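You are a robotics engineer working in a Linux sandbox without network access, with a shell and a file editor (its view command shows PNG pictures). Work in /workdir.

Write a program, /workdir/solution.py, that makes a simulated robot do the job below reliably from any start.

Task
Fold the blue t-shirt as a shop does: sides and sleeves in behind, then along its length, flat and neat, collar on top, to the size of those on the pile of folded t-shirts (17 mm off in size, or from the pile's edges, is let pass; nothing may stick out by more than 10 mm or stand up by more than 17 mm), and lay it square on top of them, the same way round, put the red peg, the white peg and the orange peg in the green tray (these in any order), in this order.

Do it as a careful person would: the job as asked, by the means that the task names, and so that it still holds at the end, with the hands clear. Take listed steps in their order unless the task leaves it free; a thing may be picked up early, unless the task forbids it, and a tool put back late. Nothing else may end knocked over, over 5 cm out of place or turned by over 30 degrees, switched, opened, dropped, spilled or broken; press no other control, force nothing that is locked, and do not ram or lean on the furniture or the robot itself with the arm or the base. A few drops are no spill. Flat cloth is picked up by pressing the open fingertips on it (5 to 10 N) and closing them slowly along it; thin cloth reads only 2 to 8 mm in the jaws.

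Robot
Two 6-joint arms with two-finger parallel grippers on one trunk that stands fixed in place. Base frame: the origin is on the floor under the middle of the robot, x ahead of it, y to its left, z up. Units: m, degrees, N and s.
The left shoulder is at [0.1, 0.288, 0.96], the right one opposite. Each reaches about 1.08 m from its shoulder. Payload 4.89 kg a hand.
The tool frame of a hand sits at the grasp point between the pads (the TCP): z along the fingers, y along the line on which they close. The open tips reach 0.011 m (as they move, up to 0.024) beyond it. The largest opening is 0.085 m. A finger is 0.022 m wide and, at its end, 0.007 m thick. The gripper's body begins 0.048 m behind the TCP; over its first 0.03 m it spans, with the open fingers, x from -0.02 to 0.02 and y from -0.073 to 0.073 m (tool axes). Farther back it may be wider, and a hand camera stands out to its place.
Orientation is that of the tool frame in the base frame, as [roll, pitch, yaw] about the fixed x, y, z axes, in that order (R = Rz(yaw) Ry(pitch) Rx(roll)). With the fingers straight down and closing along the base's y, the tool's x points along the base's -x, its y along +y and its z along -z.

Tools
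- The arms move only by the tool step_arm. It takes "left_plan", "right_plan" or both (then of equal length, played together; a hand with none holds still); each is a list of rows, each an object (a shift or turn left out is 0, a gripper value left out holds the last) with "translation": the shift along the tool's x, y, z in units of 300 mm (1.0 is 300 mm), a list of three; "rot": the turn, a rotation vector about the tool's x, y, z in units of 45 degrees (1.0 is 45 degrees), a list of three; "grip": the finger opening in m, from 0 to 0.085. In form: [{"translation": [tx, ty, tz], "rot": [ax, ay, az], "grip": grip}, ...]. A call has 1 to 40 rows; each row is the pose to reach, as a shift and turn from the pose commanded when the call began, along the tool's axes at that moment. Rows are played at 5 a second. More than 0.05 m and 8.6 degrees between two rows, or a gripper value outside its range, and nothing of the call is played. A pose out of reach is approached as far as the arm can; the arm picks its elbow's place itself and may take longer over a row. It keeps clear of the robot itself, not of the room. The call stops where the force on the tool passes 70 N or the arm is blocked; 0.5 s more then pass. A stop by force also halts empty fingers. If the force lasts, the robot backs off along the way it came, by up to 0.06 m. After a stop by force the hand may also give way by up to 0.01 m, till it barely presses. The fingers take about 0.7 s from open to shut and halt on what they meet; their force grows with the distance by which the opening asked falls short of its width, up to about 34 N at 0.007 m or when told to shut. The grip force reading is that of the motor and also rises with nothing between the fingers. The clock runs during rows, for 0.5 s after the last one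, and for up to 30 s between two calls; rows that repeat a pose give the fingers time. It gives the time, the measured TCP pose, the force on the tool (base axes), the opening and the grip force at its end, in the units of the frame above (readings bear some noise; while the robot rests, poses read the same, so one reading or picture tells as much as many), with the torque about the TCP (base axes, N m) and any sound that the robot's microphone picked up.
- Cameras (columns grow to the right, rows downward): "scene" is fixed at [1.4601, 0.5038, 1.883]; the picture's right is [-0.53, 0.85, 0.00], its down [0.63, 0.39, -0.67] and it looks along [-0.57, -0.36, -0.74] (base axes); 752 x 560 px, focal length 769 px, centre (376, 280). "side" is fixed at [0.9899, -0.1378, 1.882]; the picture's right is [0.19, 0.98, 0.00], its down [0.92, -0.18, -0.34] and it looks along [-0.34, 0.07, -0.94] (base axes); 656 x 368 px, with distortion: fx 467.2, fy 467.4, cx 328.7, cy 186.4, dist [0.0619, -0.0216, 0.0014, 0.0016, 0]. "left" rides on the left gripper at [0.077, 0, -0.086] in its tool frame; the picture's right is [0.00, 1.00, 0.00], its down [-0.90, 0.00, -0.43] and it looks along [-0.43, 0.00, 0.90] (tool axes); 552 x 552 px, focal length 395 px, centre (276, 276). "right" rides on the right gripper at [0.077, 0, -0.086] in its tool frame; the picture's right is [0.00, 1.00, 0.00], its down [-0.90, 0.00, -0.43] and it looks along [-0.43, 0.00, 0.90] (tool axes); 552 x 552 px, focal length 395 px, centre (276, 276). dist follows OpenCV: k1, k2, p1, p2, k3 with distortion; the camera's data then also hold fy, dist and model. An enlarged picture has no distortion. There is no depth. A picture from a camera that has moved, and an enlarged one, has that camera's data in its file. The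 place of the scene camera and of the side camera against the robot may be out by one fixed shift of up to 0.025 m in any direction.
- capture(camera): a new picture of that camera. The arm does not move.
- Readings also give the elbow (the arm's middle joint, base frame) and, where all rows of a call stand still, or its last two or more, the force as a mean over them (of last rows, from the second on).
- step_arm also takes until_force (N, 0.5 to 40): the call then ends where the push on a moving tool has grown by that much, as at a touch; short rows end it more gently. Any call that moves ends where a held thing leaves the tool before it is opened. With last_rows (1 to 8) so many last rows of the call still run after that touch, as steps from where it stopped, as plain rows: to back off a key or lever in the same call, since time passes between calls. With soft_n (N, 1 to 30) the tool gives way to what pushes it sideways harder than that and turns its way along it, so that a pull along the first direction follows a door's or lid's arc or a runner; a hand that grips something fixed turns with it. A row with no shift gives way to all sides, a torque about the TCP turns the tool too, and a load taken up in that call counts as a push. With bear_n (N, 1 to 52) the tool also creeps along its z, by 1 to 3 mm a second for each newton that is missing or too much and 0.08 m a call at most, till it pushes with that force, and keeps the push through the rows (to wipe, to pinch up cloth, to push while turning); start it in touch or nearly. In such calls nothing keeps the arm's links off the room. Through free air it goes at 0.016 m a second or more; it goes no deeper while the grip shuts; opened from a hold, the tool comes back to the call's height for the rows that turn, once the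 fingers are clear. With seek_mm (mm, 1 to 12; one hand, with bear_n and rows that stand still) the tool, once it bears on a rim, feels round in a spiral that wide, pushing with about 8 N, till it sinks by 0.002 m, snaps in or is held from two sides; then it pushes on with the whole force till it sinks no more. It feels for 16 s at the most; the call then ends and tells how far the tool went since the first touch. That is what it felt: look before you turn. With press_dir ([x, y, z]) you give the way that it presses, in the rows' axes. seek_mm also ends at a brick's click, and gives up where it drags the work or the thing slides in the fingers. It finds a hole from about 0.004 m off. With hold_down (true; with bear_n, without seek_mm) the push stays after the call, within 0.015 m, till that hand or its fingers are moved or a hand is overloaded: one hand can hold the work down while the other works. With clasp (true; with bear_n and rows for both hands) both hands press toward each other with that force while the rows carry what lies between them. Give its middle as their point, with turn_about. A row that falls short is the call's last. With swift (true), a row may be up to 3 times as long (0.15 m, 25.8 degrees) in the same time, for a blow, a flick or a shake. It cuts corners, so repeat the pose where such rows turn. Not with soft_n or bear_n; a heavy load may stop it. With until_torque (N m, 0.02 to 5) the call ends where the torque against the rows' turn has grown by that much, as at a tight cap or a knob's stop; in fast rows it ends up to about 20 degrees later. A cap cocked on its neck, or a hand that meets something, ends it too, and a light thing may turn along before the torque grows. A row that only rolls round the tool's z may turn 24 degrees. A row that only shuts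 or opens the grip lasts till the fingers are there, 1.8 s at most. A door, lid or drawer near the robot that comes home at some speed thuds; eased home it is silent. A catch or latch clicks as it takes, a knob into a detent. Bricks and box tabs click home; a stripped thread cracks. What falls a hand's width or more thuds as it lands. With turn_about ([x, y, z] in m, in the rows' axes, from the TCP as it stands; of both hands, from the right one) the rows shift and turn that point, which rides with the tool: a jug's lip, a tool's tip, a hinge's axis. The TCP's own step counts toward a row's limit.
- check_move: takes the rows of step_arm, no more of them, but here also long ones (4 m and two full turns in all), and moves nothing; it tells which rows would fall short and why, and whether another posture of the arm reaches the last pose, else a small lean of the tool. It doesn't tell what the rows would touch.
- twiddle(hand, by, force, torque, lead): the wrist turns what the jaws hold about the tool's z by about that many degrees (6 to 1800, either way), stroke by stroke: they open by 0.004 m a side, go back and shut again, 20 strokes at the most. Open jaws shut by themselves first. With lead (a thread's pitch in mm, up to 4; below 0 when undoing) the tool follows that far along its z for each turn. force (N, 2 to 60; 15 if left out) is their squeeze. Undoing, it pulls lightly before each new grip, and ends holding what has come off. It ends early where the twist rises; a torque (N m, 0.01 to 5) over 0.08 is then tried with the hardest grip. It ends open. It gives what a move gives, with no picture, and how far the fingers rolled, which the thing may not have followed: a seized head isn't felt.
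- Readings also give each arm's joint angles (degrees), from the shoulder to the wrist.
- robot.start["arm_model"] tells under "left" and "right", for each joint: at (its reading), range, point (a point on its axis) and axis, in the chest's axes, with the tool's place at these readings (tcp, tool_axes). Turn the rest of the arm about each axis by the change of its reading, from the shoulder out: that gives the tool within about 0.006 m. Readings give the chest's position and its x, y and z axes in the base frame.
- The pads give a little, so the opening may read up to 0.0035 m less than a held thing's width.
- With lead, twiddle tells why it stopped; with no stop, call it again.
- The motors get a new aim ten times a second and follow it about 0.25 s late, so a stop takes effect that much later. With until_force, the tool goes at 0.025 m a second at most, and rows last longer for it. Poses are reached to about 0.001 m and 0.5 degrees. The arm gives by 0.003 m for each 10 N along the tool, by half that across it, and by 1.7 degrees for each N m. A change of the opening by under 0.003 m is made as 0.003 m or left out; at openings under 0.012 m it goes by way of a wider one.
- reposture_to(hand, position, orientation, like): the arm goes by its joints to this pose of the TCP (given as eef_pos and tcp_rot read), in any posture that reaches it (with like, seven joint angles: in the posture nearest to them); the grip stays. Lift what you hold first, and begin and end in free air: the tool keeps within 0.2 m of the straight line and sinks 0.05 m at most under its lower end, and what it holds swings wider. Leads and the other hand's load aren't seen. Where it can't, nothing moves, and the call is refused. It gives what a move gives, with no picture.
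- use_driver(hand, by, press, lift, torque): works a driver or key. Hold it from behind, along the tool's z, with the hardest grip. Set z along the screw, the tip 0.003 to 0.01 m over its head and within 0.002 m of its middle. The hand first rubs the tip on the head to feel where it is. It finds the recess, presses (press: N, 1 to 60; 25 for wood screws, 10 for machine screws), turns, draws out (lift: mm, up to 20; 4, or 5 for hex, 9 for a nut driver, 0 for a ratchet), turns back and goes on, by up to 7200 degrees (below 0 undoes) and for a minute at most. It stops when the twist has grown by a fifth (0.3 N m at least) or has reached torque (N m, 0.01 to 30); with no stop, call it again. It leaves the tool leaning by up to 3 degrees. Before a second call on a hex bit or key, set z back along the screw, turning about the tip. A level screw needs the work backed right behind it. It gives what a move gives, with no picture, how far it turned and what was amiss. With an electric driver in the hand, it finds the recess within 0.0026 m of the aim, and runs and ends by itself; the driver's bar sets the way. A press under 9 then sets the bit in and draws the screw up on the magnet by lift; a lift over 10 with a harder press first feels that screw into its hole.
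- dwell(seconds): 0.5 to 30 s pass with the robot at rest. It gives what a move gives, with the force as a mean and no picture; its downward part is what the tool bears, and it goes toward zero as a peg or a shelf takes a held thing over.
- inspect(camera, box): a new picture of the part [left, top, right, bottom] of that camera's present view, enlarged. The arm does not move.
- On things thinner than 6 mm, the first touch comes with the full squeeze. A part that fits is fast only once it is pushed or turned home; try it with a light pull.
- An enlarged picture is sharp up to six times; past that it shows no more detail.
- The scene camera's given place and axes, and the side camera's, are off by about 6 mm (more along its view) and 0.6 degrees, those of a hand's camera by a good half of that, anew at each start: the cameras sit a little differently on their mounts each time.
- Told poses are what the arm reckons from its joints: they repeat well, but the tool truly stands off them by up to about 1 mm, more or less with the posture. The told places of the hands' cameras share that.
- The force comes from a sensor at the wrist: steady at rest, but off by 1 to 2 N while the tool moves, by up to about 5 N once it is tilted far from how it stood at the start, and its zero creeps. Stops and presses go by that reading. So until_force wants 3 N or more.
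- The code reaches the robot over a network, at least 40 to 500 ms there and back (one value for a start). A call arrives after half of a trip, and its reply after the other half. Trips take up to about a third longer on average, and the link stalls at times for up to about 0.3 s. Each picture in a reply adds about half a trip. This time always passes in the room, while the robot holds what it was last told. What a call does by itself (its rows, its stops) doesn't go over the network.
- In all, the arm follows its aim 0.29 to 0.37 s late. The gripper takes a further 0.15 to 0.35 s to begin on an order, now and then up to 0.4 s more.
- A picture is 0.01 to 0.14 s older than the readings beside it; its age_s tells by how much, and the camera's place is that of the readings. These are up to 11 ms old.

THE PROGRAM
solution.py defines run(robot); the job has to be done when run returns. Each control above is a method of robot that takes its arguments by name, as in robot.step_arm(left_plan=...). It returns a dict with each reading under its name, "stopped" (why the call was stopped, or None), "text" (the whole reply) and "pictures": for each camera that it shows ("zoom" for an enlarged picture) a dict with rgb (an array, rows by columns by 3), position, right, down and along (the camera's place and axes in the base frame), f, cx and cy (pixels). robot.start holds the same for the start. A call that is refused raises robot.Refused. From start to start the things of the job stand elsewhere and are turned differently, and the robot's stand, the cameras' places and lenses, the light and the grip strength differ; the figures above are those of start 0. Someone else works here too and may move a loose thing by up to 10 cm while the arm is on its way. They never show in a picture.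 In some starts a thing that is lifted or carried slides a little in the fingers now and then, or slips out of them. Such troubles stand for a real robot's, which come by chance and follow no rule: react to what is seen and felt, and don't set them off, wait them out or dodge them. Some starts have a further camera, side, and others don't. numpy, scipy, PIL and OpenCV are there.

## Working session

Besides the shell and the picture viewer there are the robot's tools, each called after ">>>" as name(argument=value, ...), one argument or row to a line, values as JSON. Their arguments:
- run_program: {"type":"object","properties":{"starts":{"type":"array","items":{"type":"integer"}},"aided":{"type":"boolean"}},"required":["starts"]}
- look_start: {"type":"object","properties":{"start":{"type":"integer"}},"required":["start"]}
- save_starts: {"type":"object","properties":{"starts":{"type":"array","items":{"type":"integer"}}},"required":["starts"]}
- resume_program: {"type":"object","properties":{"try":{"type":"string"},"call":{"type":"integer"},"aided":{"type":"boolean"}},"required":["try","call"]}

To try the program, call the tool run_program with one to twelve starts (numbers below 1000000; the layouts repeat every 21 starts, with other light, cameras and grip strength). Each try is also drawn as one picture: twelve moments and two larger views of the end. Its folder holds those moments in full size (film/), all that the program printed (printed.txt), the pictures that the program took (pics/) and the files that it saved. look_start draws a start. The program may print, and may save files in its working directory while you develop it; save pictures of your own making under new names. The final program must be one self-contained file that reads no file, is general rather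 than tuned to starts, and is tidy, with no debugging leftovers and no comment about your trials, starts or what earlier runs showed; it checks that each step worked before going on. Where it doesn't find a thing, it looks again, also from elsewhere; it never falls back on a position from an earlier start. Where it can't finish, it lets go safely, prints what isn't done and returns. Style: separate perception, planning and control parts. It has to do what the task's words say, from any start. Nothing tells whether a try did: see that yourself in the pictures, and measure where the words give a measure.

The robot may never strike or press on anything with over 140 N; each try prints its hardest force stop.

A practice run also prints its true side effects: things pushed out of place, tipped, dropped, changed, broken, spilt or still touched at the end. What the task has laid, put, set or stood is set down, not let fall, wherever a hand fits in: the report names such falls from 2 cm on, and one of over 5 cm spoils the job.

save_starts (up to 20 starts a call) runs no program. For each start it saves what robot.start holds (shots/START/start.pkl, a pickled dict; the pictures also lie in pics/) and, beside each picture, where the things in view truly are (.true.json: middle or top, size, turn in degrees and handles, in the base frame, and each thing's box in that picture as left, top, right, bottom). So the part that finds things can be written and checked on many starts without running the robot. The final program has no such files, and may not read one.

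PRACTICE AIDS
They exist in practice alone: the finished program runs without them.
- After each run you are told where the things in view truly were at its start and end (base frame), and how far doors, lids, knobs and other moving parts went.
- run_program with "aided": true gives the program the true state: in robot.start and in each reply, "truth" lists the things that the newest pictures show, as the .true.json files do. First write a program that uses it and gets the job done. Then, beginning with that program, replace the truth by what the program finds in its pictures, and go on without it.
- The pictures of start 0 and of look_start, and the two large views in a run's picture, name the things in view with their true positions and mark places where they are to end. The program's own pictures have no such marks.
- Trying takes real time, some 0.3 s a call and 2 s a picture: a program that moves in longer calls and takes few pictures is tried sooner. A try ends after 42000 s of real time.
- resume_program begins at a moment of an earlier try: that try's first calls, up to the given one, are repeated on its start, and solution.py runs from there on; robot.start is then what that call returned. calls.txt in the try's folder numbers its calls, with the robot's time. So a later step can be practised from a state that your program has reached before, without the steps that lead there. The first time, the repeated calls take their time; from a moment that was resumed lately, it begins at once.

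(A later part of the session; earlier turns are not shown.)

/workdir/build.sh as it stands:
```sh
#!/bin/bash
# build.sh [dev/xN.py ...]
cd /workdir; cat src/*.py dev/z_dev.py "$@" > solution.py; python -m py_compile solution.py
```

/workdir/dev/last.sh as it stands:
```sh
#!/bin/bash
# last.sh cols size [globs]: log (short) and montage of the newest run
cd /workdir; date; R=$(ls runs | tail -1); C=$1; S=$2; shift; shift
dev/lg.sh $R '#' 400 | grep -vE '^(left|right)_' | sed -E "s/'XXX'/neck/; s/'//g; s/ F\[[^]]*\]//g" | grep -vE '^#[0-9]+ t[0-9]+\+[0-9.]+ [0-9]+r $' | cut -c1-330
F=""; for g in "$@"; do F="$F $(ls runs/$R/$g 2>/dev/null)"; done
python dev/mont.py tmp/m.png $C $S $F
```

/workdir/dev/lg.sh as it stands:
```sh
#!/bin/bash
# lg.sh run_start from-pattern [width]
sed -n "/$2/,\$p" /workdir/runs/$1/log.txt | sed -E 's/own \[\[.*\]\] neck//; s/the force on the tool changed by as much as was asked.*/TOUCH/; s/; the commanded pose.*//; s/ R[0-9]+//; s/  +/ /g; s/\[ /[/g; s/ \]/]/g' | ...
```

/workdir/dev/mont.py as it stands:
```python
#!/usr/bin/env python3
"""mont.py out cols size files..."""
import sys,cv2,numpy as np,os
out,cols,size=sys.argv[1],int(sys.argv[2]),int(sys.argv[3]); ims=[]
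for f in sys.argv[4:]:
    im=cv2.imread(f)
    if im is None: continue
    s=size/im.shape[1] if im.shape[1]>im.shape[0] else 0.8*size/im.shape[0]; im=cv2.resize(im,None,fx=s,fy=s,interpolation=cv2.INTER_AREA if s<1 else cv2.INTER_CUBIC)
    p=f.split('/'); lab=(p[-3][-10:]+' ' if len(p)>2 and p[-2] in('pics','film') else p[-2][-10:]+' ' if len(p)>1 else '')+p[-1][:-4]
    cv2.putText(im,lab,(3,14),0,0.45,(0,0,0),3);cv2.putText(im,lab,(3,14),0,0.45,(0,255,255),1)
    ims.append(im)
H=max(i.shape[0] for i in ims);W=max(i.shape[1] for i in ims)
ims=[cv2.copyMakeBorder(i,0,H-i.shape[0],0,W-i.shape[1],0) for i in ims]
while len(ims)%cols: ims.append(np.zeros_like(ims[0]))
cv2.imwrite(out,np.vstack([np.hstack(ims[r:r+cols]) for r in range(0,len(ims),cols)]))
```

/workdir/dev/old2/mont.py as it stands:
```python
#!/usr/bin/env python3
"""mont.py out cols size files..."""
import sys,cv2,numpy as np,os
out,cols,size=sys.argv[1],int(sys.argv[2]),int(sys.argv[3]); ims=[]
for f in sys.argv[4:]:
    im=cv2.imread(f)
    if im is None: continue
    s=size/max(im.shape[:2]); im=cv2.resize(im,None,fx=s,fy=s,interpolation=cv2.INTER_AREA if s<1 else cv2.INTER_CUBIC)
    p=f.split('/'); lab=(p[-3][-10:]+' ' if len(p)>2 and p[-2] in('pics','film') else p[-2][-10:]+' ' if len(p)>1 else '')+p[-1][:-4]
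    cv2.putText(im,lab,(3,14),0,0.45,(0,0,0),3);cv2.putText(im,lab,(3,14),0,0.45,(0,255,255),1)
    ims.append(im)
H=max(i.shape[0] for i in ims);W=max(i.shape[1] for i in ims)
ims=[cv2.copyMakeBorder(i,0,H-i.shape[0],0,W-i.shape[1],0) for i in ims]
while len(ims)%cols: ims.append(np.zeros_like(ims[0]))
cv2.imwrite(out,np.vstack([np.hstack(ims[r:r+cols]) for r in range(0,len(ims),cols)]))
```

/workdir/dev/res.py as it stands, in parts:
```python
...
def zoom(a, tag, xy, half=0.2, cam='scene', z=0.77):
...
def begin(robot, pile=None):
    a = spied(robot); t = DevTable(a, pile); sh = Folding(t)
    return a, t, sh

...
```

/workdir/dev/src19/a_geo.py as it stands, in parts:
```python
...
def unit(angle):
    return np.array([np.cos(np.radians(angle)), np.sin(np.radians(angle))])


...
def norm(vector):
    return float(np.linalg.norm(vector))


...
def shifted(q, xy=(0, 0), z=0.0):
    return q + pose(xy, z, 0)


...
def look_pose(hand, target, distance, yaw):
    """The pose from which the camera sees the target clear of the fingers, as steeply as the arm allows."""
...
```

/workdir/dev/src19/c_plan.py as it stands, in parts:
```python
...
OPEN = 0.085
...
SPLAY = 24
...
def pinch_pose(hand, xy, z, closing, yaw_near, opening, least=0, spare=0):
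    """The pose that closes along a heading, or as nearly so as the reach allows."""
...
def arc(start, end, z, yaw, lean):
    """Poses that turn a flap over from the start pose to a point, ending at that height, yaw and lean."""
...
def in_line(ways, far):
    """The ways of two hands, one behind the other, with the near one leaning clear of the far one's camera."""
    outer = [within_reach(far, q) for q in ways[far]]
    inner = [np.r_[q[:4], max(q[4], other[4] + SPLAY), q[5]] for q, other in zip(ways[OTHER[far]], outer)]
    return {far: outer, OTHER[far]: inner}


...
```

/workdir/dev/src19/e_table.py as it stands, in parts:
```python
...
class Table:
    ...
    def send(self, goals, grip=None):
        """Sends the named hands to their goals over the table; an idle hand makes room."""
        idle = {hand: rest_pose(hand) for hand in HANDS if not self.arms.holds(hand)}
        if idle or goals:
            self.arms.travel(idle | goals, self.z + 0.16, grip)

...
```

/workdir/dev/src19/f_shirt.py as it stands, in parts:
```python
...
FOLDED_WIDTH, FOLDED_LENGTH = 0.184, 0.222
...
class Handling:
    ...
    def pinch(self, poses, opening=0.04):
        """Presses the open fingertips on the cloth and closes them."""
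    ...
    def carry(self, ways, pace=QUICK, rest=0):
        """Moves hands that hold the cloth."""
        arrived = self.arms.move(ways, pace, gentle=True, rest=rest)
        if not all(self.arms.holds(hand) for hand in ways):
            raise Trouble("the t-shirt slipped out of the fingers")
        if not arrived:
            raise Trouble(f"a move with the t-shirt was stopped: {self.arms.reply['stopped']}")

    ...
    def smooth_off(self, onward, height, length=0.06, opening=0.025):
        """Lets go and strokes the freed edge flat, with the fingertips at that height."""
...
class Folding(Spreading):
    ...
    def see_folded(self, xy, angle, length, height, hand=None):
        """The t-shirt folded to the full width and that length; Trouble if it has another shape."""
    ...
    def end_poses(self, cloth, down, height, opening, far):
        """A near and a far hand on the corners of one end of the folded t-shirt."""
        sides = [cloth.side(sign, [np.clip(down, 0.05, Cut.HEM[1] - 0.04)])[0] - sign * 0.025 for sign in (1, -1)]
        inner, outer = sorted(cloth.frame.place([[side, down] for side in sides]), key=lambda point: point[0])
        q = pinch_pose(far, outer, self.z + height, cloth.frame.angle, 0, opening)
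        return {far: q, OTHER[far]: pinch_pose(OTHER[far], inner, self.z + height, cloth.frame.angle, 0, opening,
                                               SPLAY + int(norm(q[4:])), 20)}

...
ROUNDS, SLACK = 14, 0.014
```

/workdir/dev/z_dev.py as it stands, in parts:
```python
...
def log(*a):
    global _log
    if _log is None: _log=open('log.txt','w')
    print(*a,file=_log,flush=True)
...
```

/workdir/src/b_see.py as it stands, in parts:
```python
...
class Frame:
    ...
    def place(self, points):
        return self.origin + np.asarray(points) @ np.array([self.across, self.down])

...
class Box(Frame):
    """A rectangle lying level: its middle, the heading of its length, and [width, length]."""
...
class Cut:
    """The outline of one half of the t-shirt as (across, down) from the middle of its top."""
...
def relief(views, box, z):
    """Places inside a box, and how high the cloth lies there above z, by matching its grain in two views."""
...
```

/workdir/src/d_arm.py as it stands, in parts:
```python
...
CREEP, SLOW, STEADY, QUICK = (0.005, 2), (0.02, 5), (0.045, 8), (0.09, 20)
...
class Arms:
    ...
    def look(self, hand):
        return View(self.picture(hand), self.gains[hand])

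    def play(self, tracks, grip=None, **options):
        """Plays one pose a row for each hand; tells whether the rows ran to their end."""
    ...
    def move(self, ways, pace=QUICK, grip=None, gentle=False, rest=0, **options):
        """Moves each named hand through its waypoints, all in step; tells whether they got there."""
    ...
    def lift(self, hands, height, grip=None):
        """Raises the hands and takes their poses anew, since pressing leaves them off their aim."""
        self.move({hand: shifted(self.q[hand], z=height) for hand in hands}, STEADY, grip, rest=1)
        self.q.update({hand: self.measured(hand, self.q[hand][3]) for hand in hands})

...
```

>>> resume_program(
  try="024_start29",
  call=212,
  aided=true,
)

```text
start 29: the program ran to its end; ended at 515 s after 44 calls; force stops 0; side effects: tee pile was pushed out of place; picture: runs/026_start29/film.png
truly, at the start (base frame, m): blue t-shirt middle [0.904, 0.129, 0.775], its own corners (two of the hem, then the upper outer ends) [[0.95, 0.105, 0.747], [0.885, 0.116, 0.747], [0.817, 0.116, 0.747], [0.972, 0.161, 0.747]], the middle of its top edge [0.85, 0.149, 0.768], 20% lying open; red peg middle [0.651, 0.222, 0.748], turned -29.0 degrees; peg dish top [0.68, -0.69, 0.744], turned -90.0 degrees; white peg middle [0.669, 0.101, 0.748], turned -12.0 degrees; orange peg middle [0.748, -0.121, 0.748], turned -115.0 degrees; wicker basket middle [0.905, 0.124, 0.775], turned -5.0 degrees
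truly, at the end (base frame, m): blue t-shirt middle [0.719, -0.205, 0.793], its own corners (two of the hem, then the upper outer ends) [[0.685, -0.141, 0.788], [0.74, -0.157, 0.788], [0.778, -0.158, 0.798], [0.749, -0.148, 0.803]], the middle of its top edge [0.727, -0.088, 0.767], 30% lying open; red peg middle [0.652, -0.492, 0.748], turned 0.0 degrees; peg dish top [0.68, -0.69, 0.744], turned -90.0 degrees; white peg middle [0.649, -0.442, 0.748], turned -1.0 degrees; orange peg middle [0.651, -0.391, 0.748], turned -180.0 degrees; folded red t-shirt middle [0.722, -0.209, 0.771], turned -6.0 degrees; folded white t-shirt middle [0.728, -0.197, 0.75], turned -7.0 degrees
```

```bash
cd /workdir; R=$(ls runs | tail -1); dev/lg.sh $R '#' 200 | grep -E 'relief|TOUCH|PIC| 4r' | cut -c1-150; F=$(ls runs/$R/v*_st.png); python dev/hm.py 0.782 $(echo "$F" | sed -n '5,6p;11,12p')
```

```text
#214 PIC right st [0.738, -0.086, 0.763] top 0.818
#216 PIC right st [0.738, -0.086, 0.763] top 0.818
 relief [0.013 0.02 0.029 0.059 0.059] [0.647 -0.235] 1.603287935256958
#218 t448+3.1 3r | r [0.648 -0.237 0.795] [0 0 0] F[-1.3 -0.1 3.4] w0.0196 stopped in row 3 (right hand): TOUCH
#219 t450+1.6 4r | r [0.648 -0.237 0.795] [0 0 0] F[-1.1 -0.2 3.4] w0.0196 
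#222 PIC right st [0.737, -0.087, 0.763] top 0.818
#224 PIC right st [0.737, -0.087, 0.763] top 0.818
 relief [0.013 0.019 0.029 0.034 0.058] [0.644 -0.214] 1.7596158981323242
#226 t462+3.1 3r | r [0.644 -0.213 0.795] [0 0 0] F[-0.8 0.3 3.7] w0.0196 stopped in row 3 (right hand): TOUCH
#227 t464+1.7 4r | r [0.644 -0.214 0.795] [0 0 0] F[-0.4 0.5 3.6] w0.0196 
#230 PIC right st [0.737, -0.087, 0.763] top 0.818
#232 PIC right st [0.737, -0.087, 0.763] top 0.818
 relief [0.012 0.018 0.028 0.031 0.058] [0.641 -0.283] 1.8822426795959473
#234 t477+3.4 4r | r [0.641 -0.284 0.794] [0 0 0] F[-2. -1. 3.7] w0.0203 stopped in row 4 (right hand): TOUCH
#235 t478+1.6 4r | r [0.641 -0.284 0.794] [0 0 0] F[-1.9 -0.8 4.] w0.0199 
#238 PIC right st [0.735, -0.088, 0.764] top 0.819
#240 PIC right st [0.735, -0.088, 0.764] top 0.819
 relief [0.011 0.017 0.028 0.032 0.057] [0.641 -0.289] 2.011309862136841
#242 t493+3.4 4r | r [0.641 -0.289 0.793] [0 0 0] F[-2.9 -0.4 5.2] w0.0199 stopped in row 4 (right hand): TOUCH
#243 t495+1.6 4r | r [0.641 -0.289 0.793] [0 0 0] F[-0.4 1.5 3.9] w0.0181 
#246 PIC right st [0.731, -0.088, 0.767] top 0.819
#248 PIC right st [0.731, -0.088, 0.767] top 0.819
 relief [0.012 0.019 0.029 0.034 0.051] [0.644 -0.253] 1.8296148777008057
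#250 t508+3.4 4r | r [0.644 -0.253 0.794] [0 0 0] F[-2.4 -0.5 3.3] w0.0196 stopped in row 4 (right hand): TOUCH
#251 t510+1.5 4r | r [0.644 -0.253 0.794] [0 0 0] F[-2.3 -0.1 3.5] w0.0196 
#254 PIC right st [0.727, -0.088, 0.767] top 0.819
#256 PIC right st [0.727, -0.088, 0.767] top 0.819
 relief [0.012 0.018 0.029 0.033 0.059] [0.641 -0.25] 1.8293492794036865
runs/026_start29/v230_st.png pct 10/50/90/99 [11. 18. 29. 50.] truth top 0.036
runs/026_start29/v254_st.png pct 10/50/90/99 [11. 18. 31. 49.] truth top 0.037
```

View /workdir/tmp/a.png

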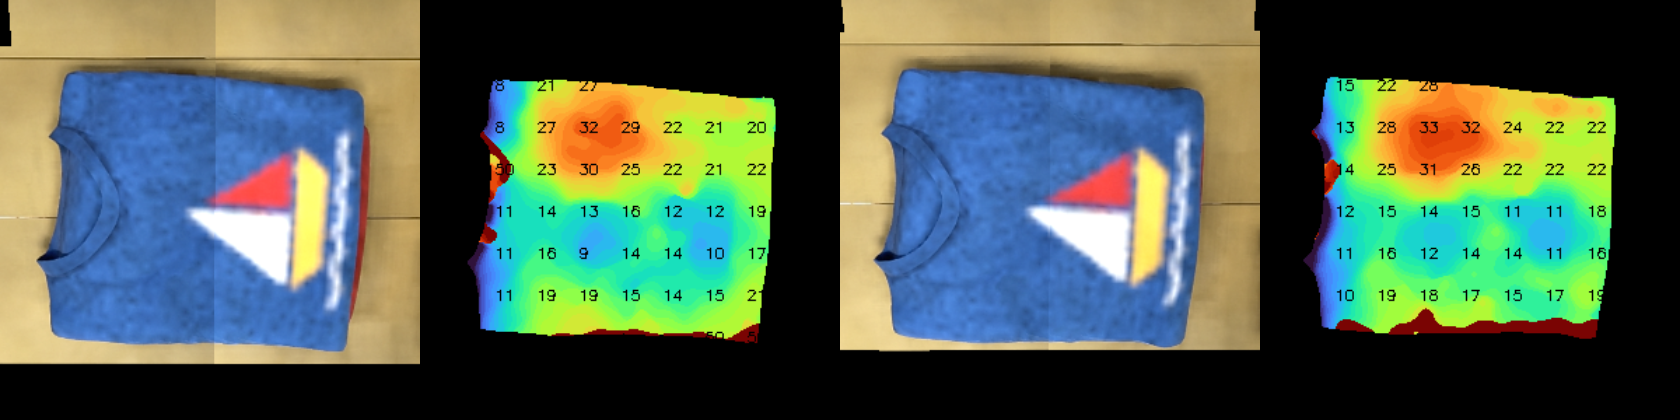

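```bash
cd /workdir; cat > dev/x5.py <<'E'

def fold_collar(self, cloth, goal, hold=0.03, opening=0.045, lean=35):
    frame, far = cloth.frame, "left" if self.wing > 0 else "right"
    poses = self.end_poses(cloth, hold, 0.001, opening, far)
    self.pinch(poses, opening)
    self.carry(in_line({hand: arc(q, q[:2] + (goal - hold) * frame.down, self.z + 0.03, q[3],
                                  (hand != far) * SPLAY * unit(q[3]) - lean * frame.down)
                        for hand, q in poses.items()}, far), STEADY)
    mid = frame.place([0, 0.33])
    zoom(self.arms, 'over', mid)
    self.smooth_off(frame.down, 0.018, 0.07)
    self.table.send({})
    zoom(self.arms, 'done', mid)
    self.arms.robot.tag = 'front'
    return self.see_folded(mid, frame.angle + 180, FOLDED_LENGTH, 0.016)

def run(robot):
    global SLACK
    a, t, sh = begin(robot); a.robot.n = 163; SLACK = 0.1
    a.robot.tag = 'strip'
    cloth = sh.see_folded(np.array([0.71, -0.08]), 87, Cut.HEM[1], 0.01)
    cloth = fold_collar(sh, cloth, 0.38)
    box = Box(cloth.frame.place([0, 0.115]), cloth.frame.angle, [0.18, 0.19]); z = sh.z
    for k, (opening, force) in enumerate([(0.02, 10), (0.02, 10), (0.02, 20), (None, None)]):
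        q = look_pose('right', [*box.origin, z + 0.02], 0.36, 0); views = []
        for dy in (-0.05, 0.05):
            t.send({'right': shifted(q, [-0.02, dy])}, {'right': OPEN}); a.robot.tag = 'st'; views.append(a.look('right'))
        t0 = time.time(); places, h = relief(views, box, z)
        top = places[h > h.max() - 0.002]; p = top[np.argmin(np.linalg.norm(top - np.median(top, 0), axis=1))]
        log('   relief', np.percentile(h, [10, 50, 90, 99, 100]), p, time.time() - t0)
        if opening:
            q = pinch_pose('right', p, z + 0.004, 90, 0, opening)
            t.send({'right': shifted(q, z=0.05)}, {'right': opening})
            a.move({'right': shifted(q, z=0.002)}, SLOW)
            a.play({'right': [a.q['right']] * 8}, bear_n=force); a.lift(['right'], 0.05)
E
./build.sh dev/res.py dev/x5.py
cat > dev/side.py <<'E'
import cv2,numpy as np
a,b=cv2.imread('/workdir/tmp/m.png'),cv2.imread('/workdir/tmp/a.png')
W=max(a.shape[1],b.shape[1]); cv2.imwrite('/workdir/tmp/m.png',np.vstack([cv2.copyMakeBorder(x,0,0,0,W-x.shape[1],0) for x in (a,b)]))
E
```

```text
(no output)
```

>>> resume_program(
  try="019_start29",
  call=163,
  aided=true,
)

```text
start 29: the program ran to its end; ended at 419 s after 43 calls; force stops 0; side effects: none; picture: runs/027_start29/film.png
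truly, at the start (base frame, m): blue t-shirt middle [0.904, 0.129, 0.775], its own corners (two of the hem, then the upper outer ends) [[0.95, 0.105, 0.747], [0.885, 0.116, 0.747], [0.817, 0.116, 0.747], [0.972, 0.161, 0.747]], the middle of its top edge [0.85, 0.149, 0.768], 20% lying open; red peg middle [0.651, 0.222, 0.748], turned -29.0 degrees; peg dish top [0.68, -0.69, 0.744], turned -90.0 degrees; white peg middle [0.669, 0.101, 0.748], turned -12.0 degrees; orange peg middle [0.748, -0.121, 0.748], turned -115.0 degrees; wicker basket middle [0.905, 0.124, 0.775], turned -5.0 degrees
truly, at the end (base frame, m): blue t-shirt middle [0.718, 0.039, 0.752], its own corners (two of the hem, then the upper outer ends) [[0.684, 0.116, 0.747], [0.74, 0.1, 0.747], [0.765, 0.091, 0.755], [0.748, 0.083, 0.763]], the middle of its top edge [0.716, 0.152, 0.742], 28% lying open; red peg middle [0.652, -0.492, 0.748], turned 0.0 degrees; peg dish top [0.68, -0.69, 0.744], turned -90.0 degrees; white peg middle [0.649, -0.442, 0.748], turned -1.0 degrees; orange peg middle [0.651, -0.391, 0.748], turned -180.0 degrees
```

```bash
cd /workdir; dev/last.sh 3 440 'z*.png' 'v*front.png' | grep -E 'UTC|ZOOM|fit|folded|relief|PIC'; R=$(ls runs | tail -1); F=$(ls runs/$R/v*_st.png); python dev/hm.py 0.7402 $(echo "$F" | sed -n '1,2p;7,8p'); python dev/side.py
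```

```text
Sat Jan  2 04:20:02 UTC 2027
#165 PIC right strip [0.695, -0.287, 0.742] top 0.774
 fit [0.7 -0.288] 87.1 1 0.99
 folded 0.421 [0.192 0.188 0.186 0.186 0.182] [0.097 0.093 0.093 0.092 0.091]
#172 ZOOM over {centre: [0.718, 0.034, 0.754], corners: [[0.804, -0.061, 0.761], [0.809, 0.111, 0.756], [0.628, 0.128, 0.742], [0.617, -0.06, 0.75]], top_z: 0.793, own_corners: [[0.684, 0.114, 0.753], [0.74, 0.1, 0.745], [0.765, 0.085, 0.747], [0.75, 0.08, 0.753]], lies_open: 0.24, neck: [0.718, 0.071, 0.777]}
#176 ZOOM done {centre: [0.717, 0.038, 0.753], corners: [[0.617, -0.06, 0.75], [0.804, -0.06, 0.761], [0.799, 0.138, 0.752], [0.617, 0.125, 0.754]], top_z: 0.788, own_corners: [[0.684, 0.116, 0.747], [0.739, 0.1, 0.746], [0.764, 0.089, 0.755], [0.748, 0.084, 0.764]], lies_open: 0.27, neck: [0.714, 0.15, 0.742]}
#178 PIC left front [0.714, 0.15, 0.742] top 0.788
 fit [0.715 0.158] 269.2 1 0.92
 folded 0.219 [0.194 0.185 0.188 0.191 0.189] [0.095 0.094 0.094 0.093 0.093]
#180 PIC right st [0.714, 0.15, 0.742] top 0.788
#182 PIC right st [0.714, 0.15, 0.742] top 0.788
 relief [0.015 0.025 0.033 0.042 0.043] [0.645 0.052] 1.7131760120391846
#188 PIC right st [0.716, 0.152, 0.742] top 0.78
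#190 PIC right st [0.716, 0.152, 0.742] top 0.78
 relief [0.012 0.022 0.027 0.031 0.035] [0.789 -0.032] 1.4976351261138916
#196 PIC right st [0.717, 0.152, 0.742] top 0.773
#198 PIC right st [0.717, 0.152, 0.742] top 0.773
 relief [0.014 0.022 0.028 0.029 0.03] [0.756 0.055] 1.5876152515411377
#204 PIC right st [0.716, 0.152, 0.742] top 0.772
#206 PIC right st [0.716, 0.152, 0.742] top 0.772
 relief [0.015 0.022 0.027 0.03 0.039] [0.729 0.124] 2.1949737071990967
runs/027_start29/v180_st.png pct 10/50/90/99 [14. 24. 33. 42.] truth top 0.048
runs/027_start29/v204_st.png pct 10/50/90/99 [13. 22. 27. 31.] truth top 0.032
```

View /workdir/tmp/m.png

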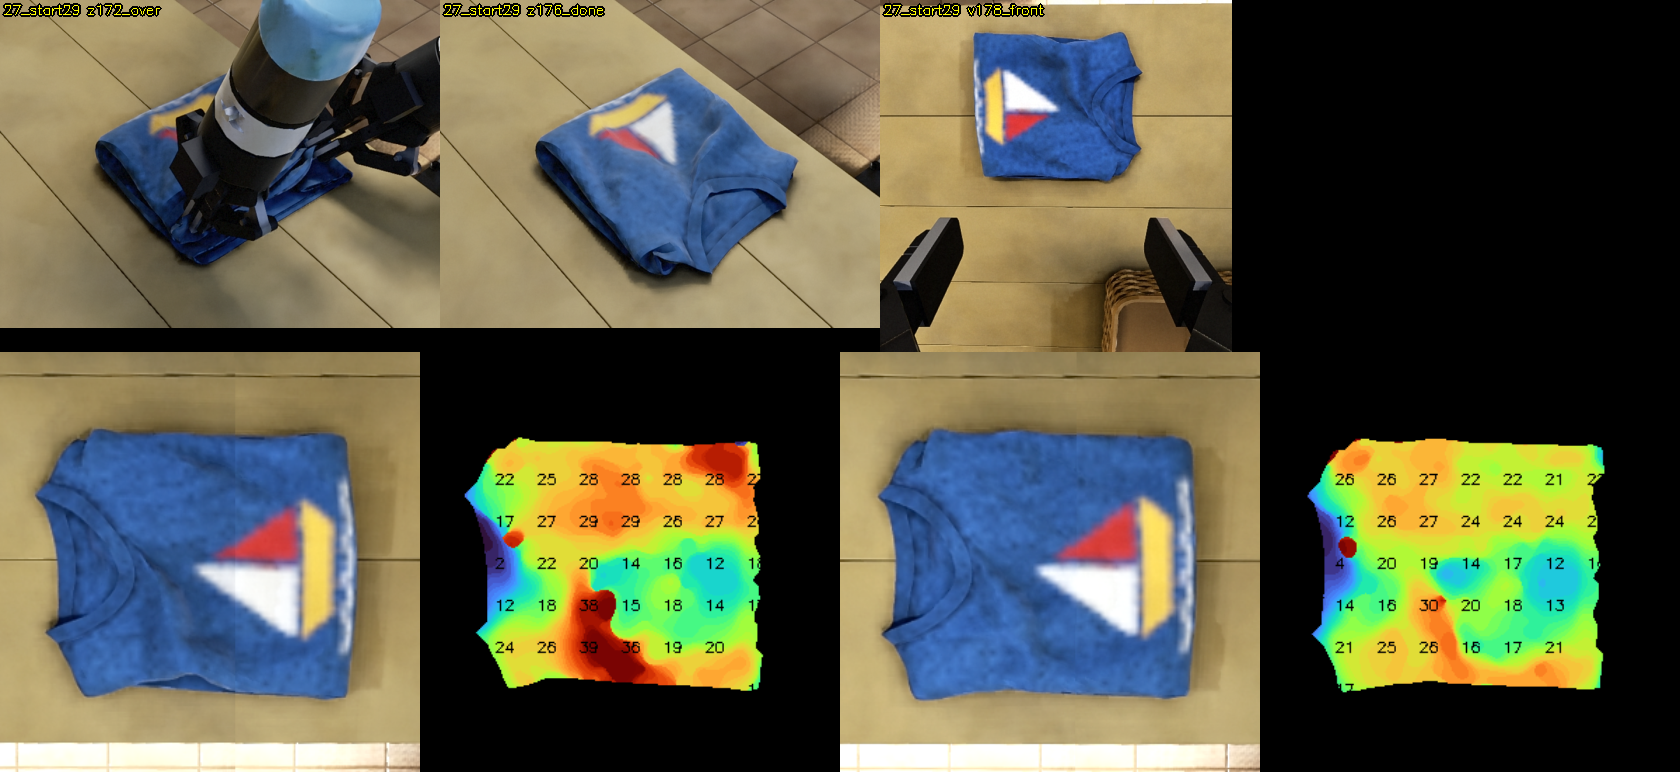

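```bash
cd /workdir && wc -l src/*.py && ls dev runs | head -150
```

```text
  146 src/a_geo.py
  435 src/b_see.py
  228 src/c_plan.py
  119 src/d_arm.py
  269 src/e_table.py
  423 src/f_shirt.py
   22 src/g_run.py
 1642 total
dev:
a_geo.py
b2_things.py
b_see.py
c_arm.py
crop.py
e10.py
e11.py
e7.py
e8.py
e9.py
fake.py
fake2.py
fake3.py
fake7.py
fake8.py
hm.py
last.sh
lay.py
lg.sh
lib10.py
lib7.py
mont.py
old
old2
ortho.py
pl.py
res.py
side.py
src17
src19
t_basket.py
t_fit.py
t_hang.py
t_peg.py
t_pile.py
t_scene.py
tl.py
x1.py
x2.py
x3.py
x4.py
x5.py
x6.py
x7.py
z_dev.py

runs:
002_start1
003_start10
004_start1
004_start10
004_start11
004_start4
005_start1
006_start10
006_start14
006_start15
006_start17
006_start2
006_start8
007_start10
007_start17
007_start18
007_start9
008_start0
008_start10
008_start17
008_start18
008_start2
008_start3
008_start9
009_start9
010_start1
010_start10
010_start11
010_start13
010_start4
010_start5
010_start6
010_start7
011_start13
012_start13
013_start13
014_start0
014_start1
014_start2
014_start3
014_start4
014_start5
014_start6
014_start7
014_start8
014_start9
015_start10
015_start11
015_start12
015_start13
015_start14
015_start15
015_start16
015_start17
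015_start18
015_start19
016_start0
016_start13
016_start16
016_start4
016_start6
016_start9
017_start0
017_start1
017_start10
017_start11
017_start13
017_start16
017_start17
017_start2
017_start4
017_start6
017_start7
017_start9
018_start0
018_start10
018_start11
018_start13
018_start16
018_start18
018_start2
018_start4
018_start6
018_start7
018_start8
018_start9
019_start21
019_start23
019_start25
019_start27
019_start28
019_start29
019_start30
019_start31
019_start32
019_start34
019_start37
019_start39
020_start29
021_start29
022_start29
023_start29
```

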